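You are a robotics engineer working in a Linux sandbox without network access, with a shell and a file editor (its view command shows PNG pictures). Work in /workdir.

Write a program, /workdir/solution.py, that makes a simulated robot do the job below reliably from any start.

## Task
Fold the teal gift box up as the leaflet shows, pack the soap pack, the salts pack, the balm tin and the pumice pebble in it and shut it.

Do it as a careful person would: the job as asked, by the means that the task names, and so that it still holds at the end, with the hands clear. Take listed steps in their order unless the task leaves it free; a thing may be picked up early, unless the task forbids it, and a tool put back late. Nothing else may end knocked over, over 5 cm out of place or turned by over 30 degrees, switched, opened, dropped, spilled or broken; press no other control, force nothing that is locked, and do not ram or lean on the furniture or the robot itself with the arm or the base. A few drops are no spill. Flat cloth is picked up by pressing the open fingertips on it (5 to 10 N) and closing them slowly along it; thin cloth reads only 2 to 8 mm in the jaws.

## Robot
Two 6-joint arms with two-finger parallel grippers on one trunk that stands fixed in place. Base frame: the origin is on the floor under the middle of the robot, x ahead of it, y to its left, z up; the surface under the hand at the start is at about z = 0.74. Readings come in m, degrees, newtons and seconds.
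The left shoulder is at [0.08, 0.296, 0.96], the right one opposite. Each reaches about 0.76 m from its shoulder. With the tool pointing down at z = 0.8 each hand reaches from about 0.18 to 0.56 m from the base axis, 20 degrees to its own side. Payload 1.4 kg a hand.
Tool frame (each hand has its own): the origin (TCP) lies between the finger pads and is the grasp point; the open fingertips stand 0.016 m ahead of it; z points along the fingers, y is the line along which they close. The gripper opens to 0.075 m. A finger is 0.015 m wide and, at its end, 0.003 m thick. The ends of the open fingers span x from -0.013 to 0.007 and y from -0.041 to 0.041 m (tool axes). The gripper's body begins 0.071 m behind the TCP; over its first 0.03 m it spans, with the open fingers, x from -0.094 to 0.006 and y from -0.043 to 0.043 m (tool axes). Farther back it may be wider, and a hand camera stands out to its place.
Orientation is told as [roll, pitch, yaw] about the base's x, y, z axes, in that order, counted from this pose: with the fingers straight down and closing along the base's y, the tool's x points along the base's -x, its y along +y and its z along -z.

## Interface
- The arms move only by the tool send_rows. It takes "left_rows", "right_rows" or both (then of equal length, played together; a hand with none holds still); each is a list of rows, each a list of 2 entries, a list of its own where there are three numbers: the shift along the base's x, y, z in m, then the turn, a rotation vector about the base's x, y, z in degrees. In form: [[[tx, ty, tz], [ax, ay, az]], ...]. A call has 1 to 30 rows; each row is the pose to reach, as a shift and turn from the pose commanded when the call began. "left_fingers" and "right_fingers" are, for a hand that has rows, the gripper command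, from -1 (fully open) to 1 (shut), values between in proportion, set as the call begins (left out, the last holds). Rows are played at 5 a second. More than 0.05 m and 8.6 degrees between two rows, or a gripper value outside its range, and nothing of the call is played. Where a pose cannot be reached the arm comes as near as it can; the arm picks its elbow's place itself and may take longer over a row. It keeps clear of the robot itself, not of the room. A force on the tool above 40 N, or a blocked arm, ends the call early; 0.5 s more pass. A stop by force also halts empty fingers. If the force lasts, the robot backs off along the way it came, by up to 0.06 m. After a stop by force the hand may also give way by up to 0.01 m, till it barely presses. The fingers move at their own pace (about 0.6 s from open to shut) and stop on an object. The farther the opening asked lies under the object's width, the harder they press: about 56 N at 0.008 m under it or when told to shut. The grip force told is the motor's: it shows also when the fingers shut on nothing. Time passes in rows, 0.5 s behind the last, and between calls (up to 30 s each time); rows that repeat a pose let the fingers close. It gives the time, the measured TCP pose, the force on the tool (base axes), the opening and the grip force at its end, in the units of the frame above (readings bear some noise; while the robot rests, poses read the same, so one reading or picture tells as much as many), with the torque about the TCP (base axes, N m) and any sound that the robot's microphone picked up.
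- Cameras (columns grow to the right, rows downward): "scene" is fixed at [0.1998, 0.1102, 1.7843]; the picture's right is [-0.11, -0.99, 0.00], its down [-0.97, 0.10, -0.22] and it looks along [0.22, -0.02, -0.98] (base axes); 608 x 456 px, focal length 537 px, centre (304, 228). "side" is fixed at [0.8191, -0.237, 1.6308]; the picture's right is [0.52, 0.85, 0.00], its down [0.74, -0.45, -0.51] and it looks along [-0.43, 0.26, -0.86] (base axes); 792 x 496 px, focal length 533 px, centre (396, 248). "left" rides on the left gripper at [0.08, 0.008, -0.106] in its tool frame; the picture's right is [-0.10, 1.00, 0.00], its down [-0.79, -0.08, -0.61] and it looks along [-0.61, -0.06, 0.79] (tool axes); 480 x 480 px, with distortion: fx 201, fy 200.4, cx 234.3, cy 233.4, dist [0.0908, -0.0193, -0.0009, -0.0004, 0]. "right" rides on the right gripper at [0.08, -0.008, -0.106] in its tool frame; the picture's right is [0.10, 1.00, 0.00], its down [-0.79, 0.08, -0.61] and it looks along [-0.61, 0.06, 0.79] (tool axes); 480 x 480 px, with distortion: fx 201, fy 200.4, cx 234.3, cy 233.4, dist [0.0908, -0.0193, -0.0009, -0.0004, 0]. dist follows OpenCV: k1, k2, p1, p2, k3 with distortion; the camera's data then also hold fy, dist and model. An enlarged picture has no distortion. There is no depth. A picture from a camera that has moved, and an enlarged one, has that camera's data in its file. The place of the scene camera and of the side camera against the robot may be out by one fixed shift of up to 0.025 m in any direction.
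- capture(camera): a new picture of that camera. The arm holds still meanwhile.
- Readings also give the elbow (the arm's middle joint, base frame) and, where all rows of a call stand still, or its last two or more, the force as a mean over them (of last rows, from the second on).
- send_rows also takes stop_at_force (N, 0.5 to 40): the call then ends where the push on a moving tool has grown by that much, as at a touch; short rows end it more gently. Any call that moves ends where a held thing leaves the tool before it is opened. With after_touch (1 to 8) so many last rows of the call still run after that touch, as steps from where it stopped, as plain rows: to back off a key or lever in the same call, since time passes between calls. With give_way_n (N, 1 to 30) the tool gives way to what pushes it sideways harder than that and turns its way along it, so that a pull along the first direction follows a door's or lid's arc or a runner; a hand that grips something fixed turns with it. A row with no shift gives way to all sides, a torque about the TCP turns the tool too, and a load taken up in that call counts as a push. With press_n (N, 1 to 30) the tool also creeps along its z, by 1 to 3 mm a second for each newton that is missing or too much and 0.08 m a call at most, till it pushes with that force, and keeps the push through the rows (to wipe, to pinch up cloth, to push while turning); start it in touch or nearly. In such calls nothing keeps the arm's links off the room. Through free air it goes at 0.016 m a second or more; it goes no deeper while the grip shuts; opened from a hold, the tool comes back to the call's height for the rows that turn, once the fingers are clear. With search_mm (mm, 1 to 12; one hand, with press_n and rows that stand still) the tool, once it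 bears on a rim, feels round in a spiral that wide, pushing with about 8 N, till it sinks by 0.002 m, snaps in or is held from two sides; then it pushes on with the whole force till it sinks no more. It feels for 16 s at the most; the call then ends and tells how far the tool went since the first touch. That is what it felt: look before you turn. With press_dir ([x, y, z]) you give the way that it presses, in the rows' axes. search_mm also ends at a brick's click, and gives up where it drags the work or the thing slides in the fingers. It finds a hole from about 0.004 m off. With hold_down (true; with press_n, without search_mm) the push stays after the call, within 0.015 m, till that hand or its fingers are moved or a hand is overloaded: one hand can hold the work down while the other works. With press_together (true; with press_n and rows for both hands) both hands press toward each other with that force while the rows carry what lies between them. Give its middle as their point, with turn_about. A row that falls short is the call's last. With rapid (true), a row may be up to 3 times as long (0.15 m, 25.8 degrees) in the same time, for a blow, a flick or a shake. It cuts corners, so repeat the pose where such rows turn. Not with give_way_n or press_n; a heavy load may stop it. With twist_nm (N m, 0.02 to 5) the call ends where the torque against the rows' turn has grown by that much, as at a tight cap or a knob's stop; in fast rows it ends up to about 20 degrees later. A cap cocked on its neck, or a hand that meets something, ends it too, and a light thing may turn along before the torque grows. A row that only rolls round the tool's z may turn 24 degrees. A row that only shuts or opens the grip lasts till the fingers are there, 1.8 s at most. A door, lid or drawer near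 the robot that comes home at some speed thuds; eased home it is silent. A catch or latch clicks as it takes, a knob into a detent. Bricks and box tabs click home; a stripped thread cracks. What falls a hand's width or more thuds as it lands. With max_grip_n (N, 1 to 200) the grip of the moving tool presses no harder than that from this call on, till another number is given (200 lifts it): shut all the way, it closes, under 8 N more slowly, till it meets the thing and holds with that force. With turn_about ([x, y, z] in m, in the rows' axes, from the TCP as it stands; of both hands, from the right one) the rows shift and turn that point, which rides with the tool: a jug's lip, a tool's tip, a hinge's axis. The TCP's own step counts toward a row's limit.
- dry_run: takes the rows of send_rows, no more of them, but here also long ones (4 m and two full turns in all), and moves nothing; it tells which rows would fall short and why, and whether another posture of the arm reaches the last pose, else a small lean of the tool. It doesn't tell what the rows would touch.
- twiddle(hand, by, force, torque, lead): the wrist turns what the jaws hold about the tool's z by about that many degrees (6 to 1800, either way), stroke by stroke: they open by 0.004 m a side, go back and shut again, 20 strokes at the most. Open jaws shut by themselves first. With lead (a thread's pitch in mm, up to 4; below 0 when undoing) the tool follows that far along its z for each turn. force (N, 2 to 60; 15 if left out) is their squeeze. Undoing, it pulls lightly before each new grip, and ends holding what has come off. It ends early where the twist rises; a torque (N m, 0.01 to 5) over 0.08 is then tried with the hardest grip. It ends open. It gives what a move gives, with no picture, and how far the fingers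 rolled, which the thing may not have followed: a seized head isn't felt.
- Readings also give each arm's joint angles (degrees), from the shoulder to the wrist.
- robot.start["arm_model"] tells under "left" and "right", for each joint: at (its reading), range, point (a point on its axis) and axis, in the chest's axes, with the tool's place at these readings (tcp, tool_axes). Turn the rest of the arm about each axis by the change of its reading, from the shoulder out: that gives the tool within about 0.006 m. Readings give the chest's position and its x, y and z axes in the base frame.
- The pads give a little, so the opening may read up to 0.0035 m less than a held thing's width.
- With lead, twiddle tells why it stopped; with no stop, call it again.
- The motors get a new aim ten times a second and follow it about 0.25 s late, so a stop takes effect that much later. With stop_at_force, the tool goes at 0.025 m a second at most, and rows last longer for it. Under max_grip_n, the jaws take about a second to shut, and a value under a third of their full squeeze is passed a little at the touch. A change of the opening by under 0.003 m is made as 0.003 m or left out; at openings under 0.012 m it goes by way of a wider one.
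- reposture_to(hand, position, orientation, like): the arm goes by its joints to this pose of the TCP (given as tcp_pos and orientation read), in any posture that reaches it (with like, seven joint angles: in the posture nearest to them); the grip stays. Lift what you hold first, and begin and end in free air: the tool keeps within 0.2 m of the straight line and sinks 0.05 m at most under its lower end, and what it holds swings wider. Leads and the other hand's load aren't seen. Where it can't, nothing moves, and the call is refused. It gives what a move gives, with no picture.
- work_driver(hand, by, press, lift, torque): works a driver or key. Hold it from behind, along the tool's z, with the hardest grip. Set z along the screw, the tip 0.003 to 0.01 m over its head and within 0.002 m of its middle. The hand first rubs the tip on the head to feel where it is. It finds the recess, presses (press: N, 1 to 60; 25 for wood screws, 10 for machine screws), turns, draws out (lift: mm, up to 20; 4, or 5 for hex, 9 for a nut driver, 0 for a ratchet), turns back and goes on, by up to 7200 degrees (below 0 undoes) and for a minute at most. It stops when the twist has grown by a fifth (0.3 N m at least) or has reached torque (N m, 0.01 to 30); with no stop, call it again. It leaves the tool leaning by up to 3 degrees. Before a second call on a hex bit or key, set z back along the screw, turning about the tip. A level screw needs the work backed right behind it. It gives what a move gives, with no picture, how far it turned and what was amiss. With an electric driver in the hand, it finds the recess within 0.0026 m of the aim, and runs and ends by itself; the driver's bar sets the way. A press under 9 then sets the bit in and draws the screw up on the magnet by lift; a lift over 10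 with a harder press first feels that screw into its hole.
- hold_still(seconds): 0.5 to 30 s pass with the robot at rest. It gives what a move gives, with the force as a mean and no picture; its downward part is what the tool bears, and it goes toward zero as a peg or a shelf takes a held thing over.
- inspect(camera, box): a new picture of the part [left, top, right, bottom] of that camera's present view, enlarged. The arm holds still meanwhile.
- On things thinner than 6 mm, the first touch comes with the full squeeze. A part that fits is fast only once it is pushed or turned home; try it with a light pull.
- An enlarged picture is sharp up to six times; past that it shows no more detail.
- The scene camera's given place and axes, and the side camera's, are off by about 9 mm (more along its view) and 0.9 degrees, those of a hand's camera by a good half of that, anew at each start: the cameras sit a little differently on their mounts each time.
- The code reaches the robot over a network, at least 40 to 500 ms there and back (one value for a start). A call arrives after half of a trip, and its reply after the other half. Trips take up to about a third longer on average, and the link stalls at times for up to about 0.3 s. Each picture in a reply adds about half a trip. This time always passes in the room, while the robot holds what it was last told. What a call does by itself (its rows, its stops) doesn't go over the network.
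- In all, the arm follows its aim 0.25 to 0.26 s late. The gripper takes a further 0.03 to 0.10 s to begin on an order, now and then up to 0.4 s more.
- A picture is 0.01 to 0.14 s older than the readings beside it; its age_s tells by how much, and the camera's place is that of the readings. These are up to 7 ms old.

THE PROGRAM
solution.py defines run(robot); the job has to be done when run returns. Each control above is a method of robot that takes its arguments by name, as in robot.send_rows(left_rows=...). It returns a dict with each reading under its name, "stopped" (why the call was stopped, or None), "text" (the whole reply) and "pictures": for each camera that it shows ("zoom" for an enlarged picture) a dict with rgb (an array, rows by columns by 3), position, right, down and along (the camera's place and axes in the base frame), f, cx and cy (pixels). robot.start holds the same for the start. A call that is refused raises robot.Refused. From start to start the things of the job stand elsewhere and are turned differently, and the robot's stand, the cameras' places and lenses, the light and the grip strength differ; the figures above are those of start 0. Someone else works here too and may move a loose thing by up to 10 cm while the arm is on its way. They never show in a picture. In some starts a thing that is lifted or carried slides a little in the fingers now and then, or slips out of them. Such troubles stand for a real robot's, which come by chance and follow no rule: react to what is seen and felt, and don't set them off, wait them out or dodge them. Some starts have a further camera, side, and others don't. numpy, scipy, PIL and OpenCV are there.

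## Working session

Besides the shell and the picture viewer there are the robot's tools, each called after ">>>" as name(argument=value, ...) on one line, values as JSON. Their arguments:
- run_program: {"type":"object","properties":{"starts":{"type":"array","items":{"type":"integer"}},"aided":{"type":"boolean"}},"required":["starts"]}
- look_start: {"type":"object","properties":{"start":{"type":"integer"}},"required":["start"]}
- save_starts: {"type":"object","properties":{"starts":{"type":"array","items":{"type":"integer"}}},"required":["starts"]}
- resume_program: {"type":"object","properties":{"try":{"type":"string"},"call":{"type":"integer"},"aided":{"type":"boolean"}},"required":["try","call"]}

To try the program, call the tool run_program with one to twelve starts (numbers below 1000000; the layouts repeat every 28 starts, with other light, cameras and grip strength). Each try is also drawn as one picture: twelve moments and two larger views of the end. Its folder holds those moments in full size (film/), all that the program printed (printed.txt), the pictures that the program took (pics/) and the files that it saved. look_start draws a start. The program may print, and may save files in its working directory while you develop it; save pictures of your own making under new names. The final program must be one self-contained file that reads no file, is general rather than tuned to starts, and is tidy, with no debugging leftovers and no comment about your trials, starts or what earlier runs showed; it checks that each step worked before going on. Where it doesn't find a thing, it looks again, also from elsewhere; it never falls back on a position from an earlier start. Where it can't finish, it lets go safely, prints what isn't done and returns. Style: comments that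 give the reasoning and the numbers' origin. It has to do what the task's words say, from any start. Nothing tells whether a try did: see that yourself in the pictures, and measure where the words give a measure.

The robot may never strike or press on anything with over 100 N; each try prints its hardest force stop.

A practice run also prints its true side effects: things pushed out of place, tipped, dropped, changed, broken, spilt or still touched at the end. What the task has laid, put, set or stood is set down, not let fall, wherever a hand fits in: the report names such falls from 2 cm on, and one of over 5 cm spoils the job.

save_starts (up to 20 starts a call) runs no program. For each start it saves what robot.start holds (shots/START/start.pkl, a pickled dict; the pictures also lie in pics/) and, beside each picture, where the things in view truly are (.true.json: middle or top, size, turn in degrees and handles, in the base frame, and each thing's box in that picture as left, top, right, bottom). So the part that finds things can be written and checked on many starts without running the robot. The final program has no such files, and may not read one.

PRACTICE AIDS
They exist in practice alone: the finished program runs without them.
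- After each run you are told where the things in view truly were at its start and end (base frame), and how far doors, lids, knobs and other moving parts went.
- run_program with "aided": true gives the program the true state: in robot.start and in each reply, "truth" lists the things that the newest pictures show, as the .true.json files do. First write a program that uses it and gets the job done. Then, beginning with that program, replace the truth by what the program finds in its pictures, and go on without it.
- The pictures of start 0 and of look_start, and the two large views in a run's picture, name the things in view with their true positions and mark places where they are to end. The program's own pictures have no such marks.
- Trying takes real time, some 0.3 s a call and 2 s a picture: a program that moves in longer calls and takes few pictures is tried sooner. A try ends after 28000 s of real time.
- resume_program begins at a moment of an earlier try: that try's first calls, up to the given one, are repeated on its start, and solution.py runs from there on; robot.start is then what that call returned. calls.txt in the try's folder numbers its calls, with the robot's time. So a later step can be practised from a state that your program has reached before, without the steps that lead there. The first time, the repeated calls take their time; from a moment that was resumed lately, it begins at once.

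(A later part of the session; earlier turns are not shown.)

```bash
cd /workdir && wc -l src/*.py dev/*.py && cat b.sh o.sh ff.sh
```

```text
   297 src/p1.py
   499 src/p2.py
   485 src/p3.py
    11 dev/a1.py
     7 dev/a2.py
    16 dev/a3.py
    32 dev/a4.py
    19 dev/a5.py
    11 dev/a6.py
    11 dev/a7.py
    20 dev/a8.py
    23 dev/a9.py
    22 dev/body.py
    24 dev/c1.py
    24 dev/c2.py
    25 dev/c3.py
    17 dev/c4.py
    15 dev/c5.py
    68 dev/dbg.py
    23 dev/e1.py
    16 dev/e2.py
    20 dev/e3.py
    33 dev/e4.py
    27 dev/e5.py
    22 dev/e6.py
    17 dev/e7.py
    11 dev/e8.py
     5 dev/e9.py
    36 dev/f.py
    35 dev/flat.py
    11 dev/i1.py
    18 dev/i2.py
    22 dev/i3.py
     9 dev/i4.py
    35 dev/kin.py
    60 dev/lib0.py
   101 dev/lib1.py
    31 dev/lib2.py
    23 dev/m1.py
    10 dev/m2.py
     9 dev/main.py
     5 dev/o.py
    11 dev/off.py
    20 dev/r1.py
    10 dev/t1.py
    20 dev/t2.py
    40 dev/things.py
     5 dev/tr.py
    27 dev/v1.py
    18 dev/v2.py
  2356 total
cd /workdir; cat src/p[0-9].py dev/dbg.py dev/${M:-main}.py > solution.py
if [ -n "$1" ]; then echo "STATE='$(base64 -w0 runs/$1/mark_$2.pkl)'" >> solution.py; grep "MARK $2 " runs/$1/out.txt; fi
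python3 -m py_compile solution.py
cd /workdir/runs; n=$(ls | sort -V | tail -1 | cut -c1-3); for d in ${n}_*; do echo "== $d"; sed -n "/${1:-.}/,\$p" $d/out.txt | tr -s ' ' | grep -Ev "${2:-XXXX}"; done
cd /workdir; (python3 dev/f.py $(seq 0 13) > /tmp/f1 2>&1 & python3 dev/f.py $(seq 14 27) > /tmp/f2 2>&1; wait); cat /tmp/f1 /tmp/f2 | tr -s ' ' | cut -c1-130 | awk '/ ok /{printf "%s; ",$1" ok "$3" "$4" "$5; next}{print}' | tail -50
```

```bash
cd /workdir && cat src/p1.py
```

```text
"""Fold the teal gift box, pack the four things in it and shut it.

Units are mm, degrees and newtons (torques in N m); they are changed only where the robot is spoken to.
The box frame lies on the table under the middle of the box's floor: X points to the side that is farther
from the robot, Y to the front wall, Z up.
"""
import itertools
from collections import namedtuple

import cv2
import numpy as np
from scipy.optimize import least_squares
from scipy.spatial.transform import Rotation

TABLE = 740.0
CARD = 3.0  # thickness of the blank
OPEN = 75.0  # widest opening of the jaws
TIP = np.array([0, 0, 16.0])  # poses here are those of the fingertips, which stand this far ahead of the TCP
EX, EY, EZ = np.eye(3)
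DOWN = np.diag([-1.0, 1, -1])  # tool axes at roll = pitch = yaw = 0


class GiveUp(Exception):
    """The job can't be carried on."""


# ---------------------------------------------------------------------------------------------- geometry

def vec(*values):
    return np.array(values, float)


def sin(angle):
    return np.sin(np.radians(angle))


def cos(angle):
    return np.cos(np.radians(angle))


def atan2(y, x):
    return np.degrees(np.arctan2(y, x))


def norm(v):
    return np.linalg.norm(v, axis=-1)


def unit(v):
    return v / (norm(v)[..., None] + 1e-12)


def cross(a, b):
    return a[..., [1, 2, 0]] * b[..., [2, 0, 1]] - a[..., [2, 0, 1]] * b[..., [1, 2, 0]]


def heading(angle):
    return vec(cos(angle), sin(angle), 0)


def turn(rotvec):
    return cv2.Rodrigues(np.radians(rotvec))[0]


def turn_of(matrix):
    return Rotation.from_matrix(matrix).as_rotvec(degrees=True)


def tool_axes(z, x):
    """Orientation with the fingers along z and the camera's side towards x."""
    z = unit(z)
    x = unit(x - z * (z @ x))
    return np.column_stack([x, cross(z, x), z])


# A waypoint: fingertips, tool axes, force and torque to exert, and speed as a part of the longest row.
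Pose = namedtuple("Pose", "p R load pace", defaults=(np.zeros(6), 0.7))


# -------------------------------------------------------------------------------------------------- arms

def ball_row(a, b, radii, count):
    return np.column_stack([np.linspace(a, b, count), np.linspace(*np.broadcast_to(radii, 2), count)])


def gap(a, b):
    """Least distance between two sets of balls (rows of x, y, z, radius)."""
    return (norm(a[:, None, :3] - b[None, :, :3]) - a[:, None, 3] - b[None, :, 3]).min()


# The hand as balls in tool axes, measured in pictures of it: motor, camera stalk, camera and slide rail.
PALM = np.vstack([ball_row([-44, 0, -190], [-44, 0, -115], 33, 4), ball_row([-20, 0, -140], [65, 0, -135], 8, 6),
                  [[86, 0, -133, 25]]] + [ball_row([x, -34, -92], [x, 34, -92], 13, 4) for x in (-6, -44, -82)])
# A finger is a triangular plate with a flat pad at y = 0; its edge on the camera's side is straight.
FINGER = np.vstack([ball_row([2, 1, -3], [1, 4, -26], (3, 5), 5), ball_row([-4, 1, -3], [-19, 4, -26], (3, 5), 5),
                    ball_row([-1, 6, -34], [-8, 15, -70], (7, 15), 4),
                    ball_row([-22, 6, -34], [-42, 15, -70], (7, 15), 4), [[-75, 15, -77, 13]]])

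HAND_ABOVE_TIPS = np.vstack([PALM, FINGER, FINGER])[:, 2] < -50


def hand_balls(pose, width):
    finger = FINGER + [0, width / 2, 0, 0]
    balls = np.vstack([PALM, finger, finger * [1, -1, 1, 1]])
    balls[:, :3] = balls[:, :3] @ pose.R.T + pose.p
    return balls


class Arm:
    """Kinematics and state of one arm. Joints: swing, shoulder, elbow, wrist pitch, wrist lean, roll."""

    # Sizes and ranges from robot.start["arm_model"]. The elbow is kept from stretching fully, where the
    # robot's own solver could flip it.
    UPPER, FORE, LINK, CRANK = 264.0, 252.3, 74.0, 13.76
    WRIST = vec(-44, 0, -182.3)
    LOW, HIGH = vec(-145, -87, 20, -87, -80, -117), vec(145, 117, 174, 87, 80, 117)
    # The joints act as springs (N m per radian) and stick within a band of their aim (degrees).
    STIFFNESS = vec(80, 80, 80, 10, 10, 10)
    STICKING = vec(0.42, 1.5, 0.8, 1.0, 0.85, 0.8)
    DROOP = vec(0, 0.2, 0.1, 0, 0, 0)
    # The robot keeps these balls round palm and camera off its body; dry_run tells where it begins to refuse.
    GUARD = np.array([[-41.0, 0, -75, 85], [85, 0, -127, 32]])

    def __init__(self, name, reply):
        self.name = name
        self.side = 1 if name == "left" else -1
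        self.mount = vec(*reply["chest position"]) * 1000 + vec(60, 300 * self.side, 0)
        # True joint angles less the read ones, and what the arm's flexing adds; both kept up by the hand camera.
        self.offset, self.shift = np.zeros(6), np.zeros(3)
        self.read(reply)
        self.restart()

    def read(self, reply):
        axes = Rotation.from_euler("xyz", reply[self.name + "_orientation"], degrees=True).as_matrix() @ DOWN
        self.joints = self.solve(Pose(vec(*reply[self.name + "_tcp_pos"]) * 1000 + self.shift + axes @ TIP, axes))
        self.width = reply[self.name + "_gripper_width"] * 1000

    def restart(self):
        """Take the measured pose as the commanded one, as the robot does after a stop."""
        self.command = self.aim = self.joints
        self.sense = np.zeros(6)
        self.load = np.zeros(6)

    @property
    def base(self):
        return self.mount + self.shift

    @property
    def pose(self):
        return self.chain(self.joints + self.offset)[0]

    @property
    def goal(self):
        return self.chain(self.aim + self.offset)[0]._replace(load=self.load)

    def chain(self, q):
        """The tool's pose, and each joint's axis with a point on it."""
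        out, across = heading(q[0]), heading(q[0] + 90)
        points = [self.base, self.base + 20 * out]
        for length, pitch in ((self.UPPER, q[1]), (self.FORE, q[1] + q[2] - self.CRANK), (self.LINK, q[1:4].sum())):
            along = out * sin(pitch) + EZ * cos(pitch)
            points.append(points[-1] + length * along)
        x = cross(across, along)
        z = along * cos(q[4]) + across * sin(q[4])
        axes = tool_axes(z, x * cos(q[5]) + cross(z, x) * sin(q[5]))
        pose = Pose(points[-1] - axes @ self.WRIST, axes)
        return pose, np.array([EZ, across, across, across, -x, z]), np.array(points + points[-1:])

    def solve(self, pose):
        """Joint angles for a pose; out of reach, the elbow's angle falls below its range."""
        wrist = pose.p + pose.R @ self.WRIST - self.base
        swing = atan2(wrist[1], wrist[0])
        out, z = heading(swing), pose.R[:, 2]
        pitch = atan2(z @ out, z[2]) % 360
        u = vec(wrist @ out - 20, wrist[2]) - self.LINK * vec(sin(pitch), cos(pitch))
        c = (u @ u - self.UPPER ** 2 - self.FORE ** 2) / (2 * self.UPPER * self.FORE)
        bend = np.degrees(np.arccos(np.clip(c, -1, cos(4))))
        shoulder = atan2(*u) - atan2(self.FORE * sin(bend), self.UPPER + self.FORE * cos(bend))
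        x = out * cos(pitch) - EZ * sin(pitch)
        return vec(swing, shoulder, bend + self.CRANK, pitch - shoulder - bend - self.CRANK,
                   np.degrees(np.arcsin(z @ heading(swing + 90))), atan2(cross(x, pose.R[:, 0]) @ z, x @ pose.R[:, 0]))

    def slack(self, q):
        return min((q - self.LOW).min(), (self.HIGH - q).min())

    def balls(self, q, width):
        """Upper arm (the first five), forearm, wrist and hand."""
        pose, axes, points = self.chain(q)
        fore, back = turn(axes[1] * self.CRANK) @ unit(points[3] - points[2]), axes[4]
        return np.vstack([ball_row(points[1], points[2], 42, 5), ball_row(points[3] - 245 * fore, points[3], 37, 7),
                          ball_row(points[3] + 30 * back, points[4] + 40 * back, 32, 3),
                          [[*(points[4] + 70 * back), 38]], hand_balls(pose, width)])

    def present_balls(self):
        return self.balls(self.joints + self.offset, self.width)

    def clearance(self, q, width, obstacles=None):
        """Room left to the crossbar that carries the arms, and to some balls."""
        balls, pose = self.balls(q, width), self.chain(q)[0]
        guarded = np.vstack([balls[5:], np.column_stack([self.GUARD[:, :3] @ pose.R.T + pose.p, self.GUARD[:, 3]])])
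        outside = np.maximum(np.abs(guarded[:, :3] - self.shift - [0, 0, 855]) - [150, 420, 38], 0)
        room = (norm(outside) - guarded[:, 3]).min()
        return room if obstacles is None else min(room, gap(balls, obstacles) - 5)

    def comfort(self, poses, width=OPEN, obstacles=None):
        """Degrees of joint travel or mm of room, whichever is less, to spare over some poses."""
        qs = [self.solve(pose) for pose in poses]
        spare = min(self.slack(q - self.offset) for q in qs)
        if spare < 0:
            return spare
        return min(spare, *(self.clearance(q - self.offset + self.wound(q, pose.load), width, obstacles) - 10
                            for q, pose in zip(qs, poses)))

    def wound(self, q, load):
        """How far the joints' springs must be wound up for the tool to exert a load."""
        pose, axes, points = self.chain(q)
        return np.degrees((cross(axes, pose.p - points) @ load[:3] / 1000 + axes @ load[3:]) / self.STIFFNESS)

    def order(self, q, load):
        """The joint command that brings the true joints to q and makes the tool exert the load there."""
        aim = q - self.offset
        self.sense = np.clip(self.sense + (aim - self.aim) / 0.2, -1, 1)  # friction turns over within 0.4 degrees
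        self.aim, self.load = aim, load
        command = aim + self.STICKING * self.sense - self.DROOP + self.wound(q, load)
        return np.clip(command, self.LOW - [0, 0, 3, 0, 0, 0], self.HIGH)


class Motion:
    """Turns waypoints into rows."""

    ROW_MM, ROW_DEGREES = 46.0, 8.2  # a little under the limits of send_rows
    ROW_NEWTONS = 10.0

    def __init__(self, robot):
        self.robot = robot
        self.left, self.right = self.arms = [Arm(name, robot.start) for name in ("left", "right")]
        self.told = ""

    def other(self, arm):
        return self.right if arm is self.left else self.left

    def rows_between(self, a, b):
        return max(norm(b.p - a.p) / self.ROW_MM, norm(turn_of(b.R @ a.R.T)) / self.ROW_DEGREES,
                   norm(b.load - a.load) / self.ROW_NEWTONS)

    def move(self, paths, **options):
        """Straight lines through each arm's waypoints, the arms in step. False if the call was cut short."""
        last = {arm: arm.goal for arm in paths}
        tracks = {arm: [] for arm in paths}
        for i in range(max(map(len, paths.values()))):
            goals = {arm: path[min(i, len(path) - 1)] for arm, path in paths.items()}
            count = int(max(self.rows_between(last[arm], b) / b.pace for arm, b in goals.items())) + 1
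            for arm, b in goals.items():
                a = last[arm]
                swing = turn_of(b.R @ a.R.T)
                for part in np.arange(1, count + 1) / count:
                    q = arm.solve(Pose(a.p + (b.p - a.p) * part, turn(swing * part) @ a.R))
                    tracks[arm].append((q, a.load + (b.load - a.load) * part))
            last = goals
        return self.play(tracks, **options)

    def play(self, tracks, width=None, squeeze=200, wait=0):
        """Run through lists of (true joint angles, load). The jaws start for the width as the call begins."""
        commands = {arm: [arm.command] for arm in tracks}
        for i in range(max(map(len, tracks.values())) + wait):
            orders = {arm: arm.order(*track[min(i, len(track) - 1)]) for arm, track in tracks.items()}
            count = 1 + int(max(self.rows_between(arm.chain(commands[arm][-1])[0], arm.chain(q)[0])
                                for arm, q in orders.items()))
            for arm, q in orders.items():
                commands[arm] += list(np.linspace(commands[arm][-1], q, count + 1)[1:])
        self.told = ""
        for first in range(1, max(map(len, commands.values())), 30):
            call = {}
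            for arm, qs in commands.items():
                a = arm.chain(arm.command)[0]
                poses = [arm.chain(q)[0] for q in qs[first:first + 30]]
                call[arm.name + "_rows"] = [[((b.p - a.p - (b.R - a.R) @ TIP) / 1000).tolist(),
                                             turn_of(b.R @ a.R.T).tolist()] for b in poses]
                if width is not None and first == 1:
                    call[arm.name + "_fingers"] = float(np.clip(1 - 2 * width / OPEN, -1, 1))
                    call["max_grip_n"] = squeeze
            reply = self.robot.send_rows(**call)
            self.told += reply["text"]
            cut = False
            for arm in self.arms:
                arm.read(reply)
                if arm in tracks:
                    arm.command = commands[arm][first:first + 30][-1]
                    if reply["stopped"] or arm.name + " hand out of reach" in reply["text"]:
                        arm.restart()
                        cut = True
            if cut:
                return False
        track_log(tracks)  #D
        return True
```

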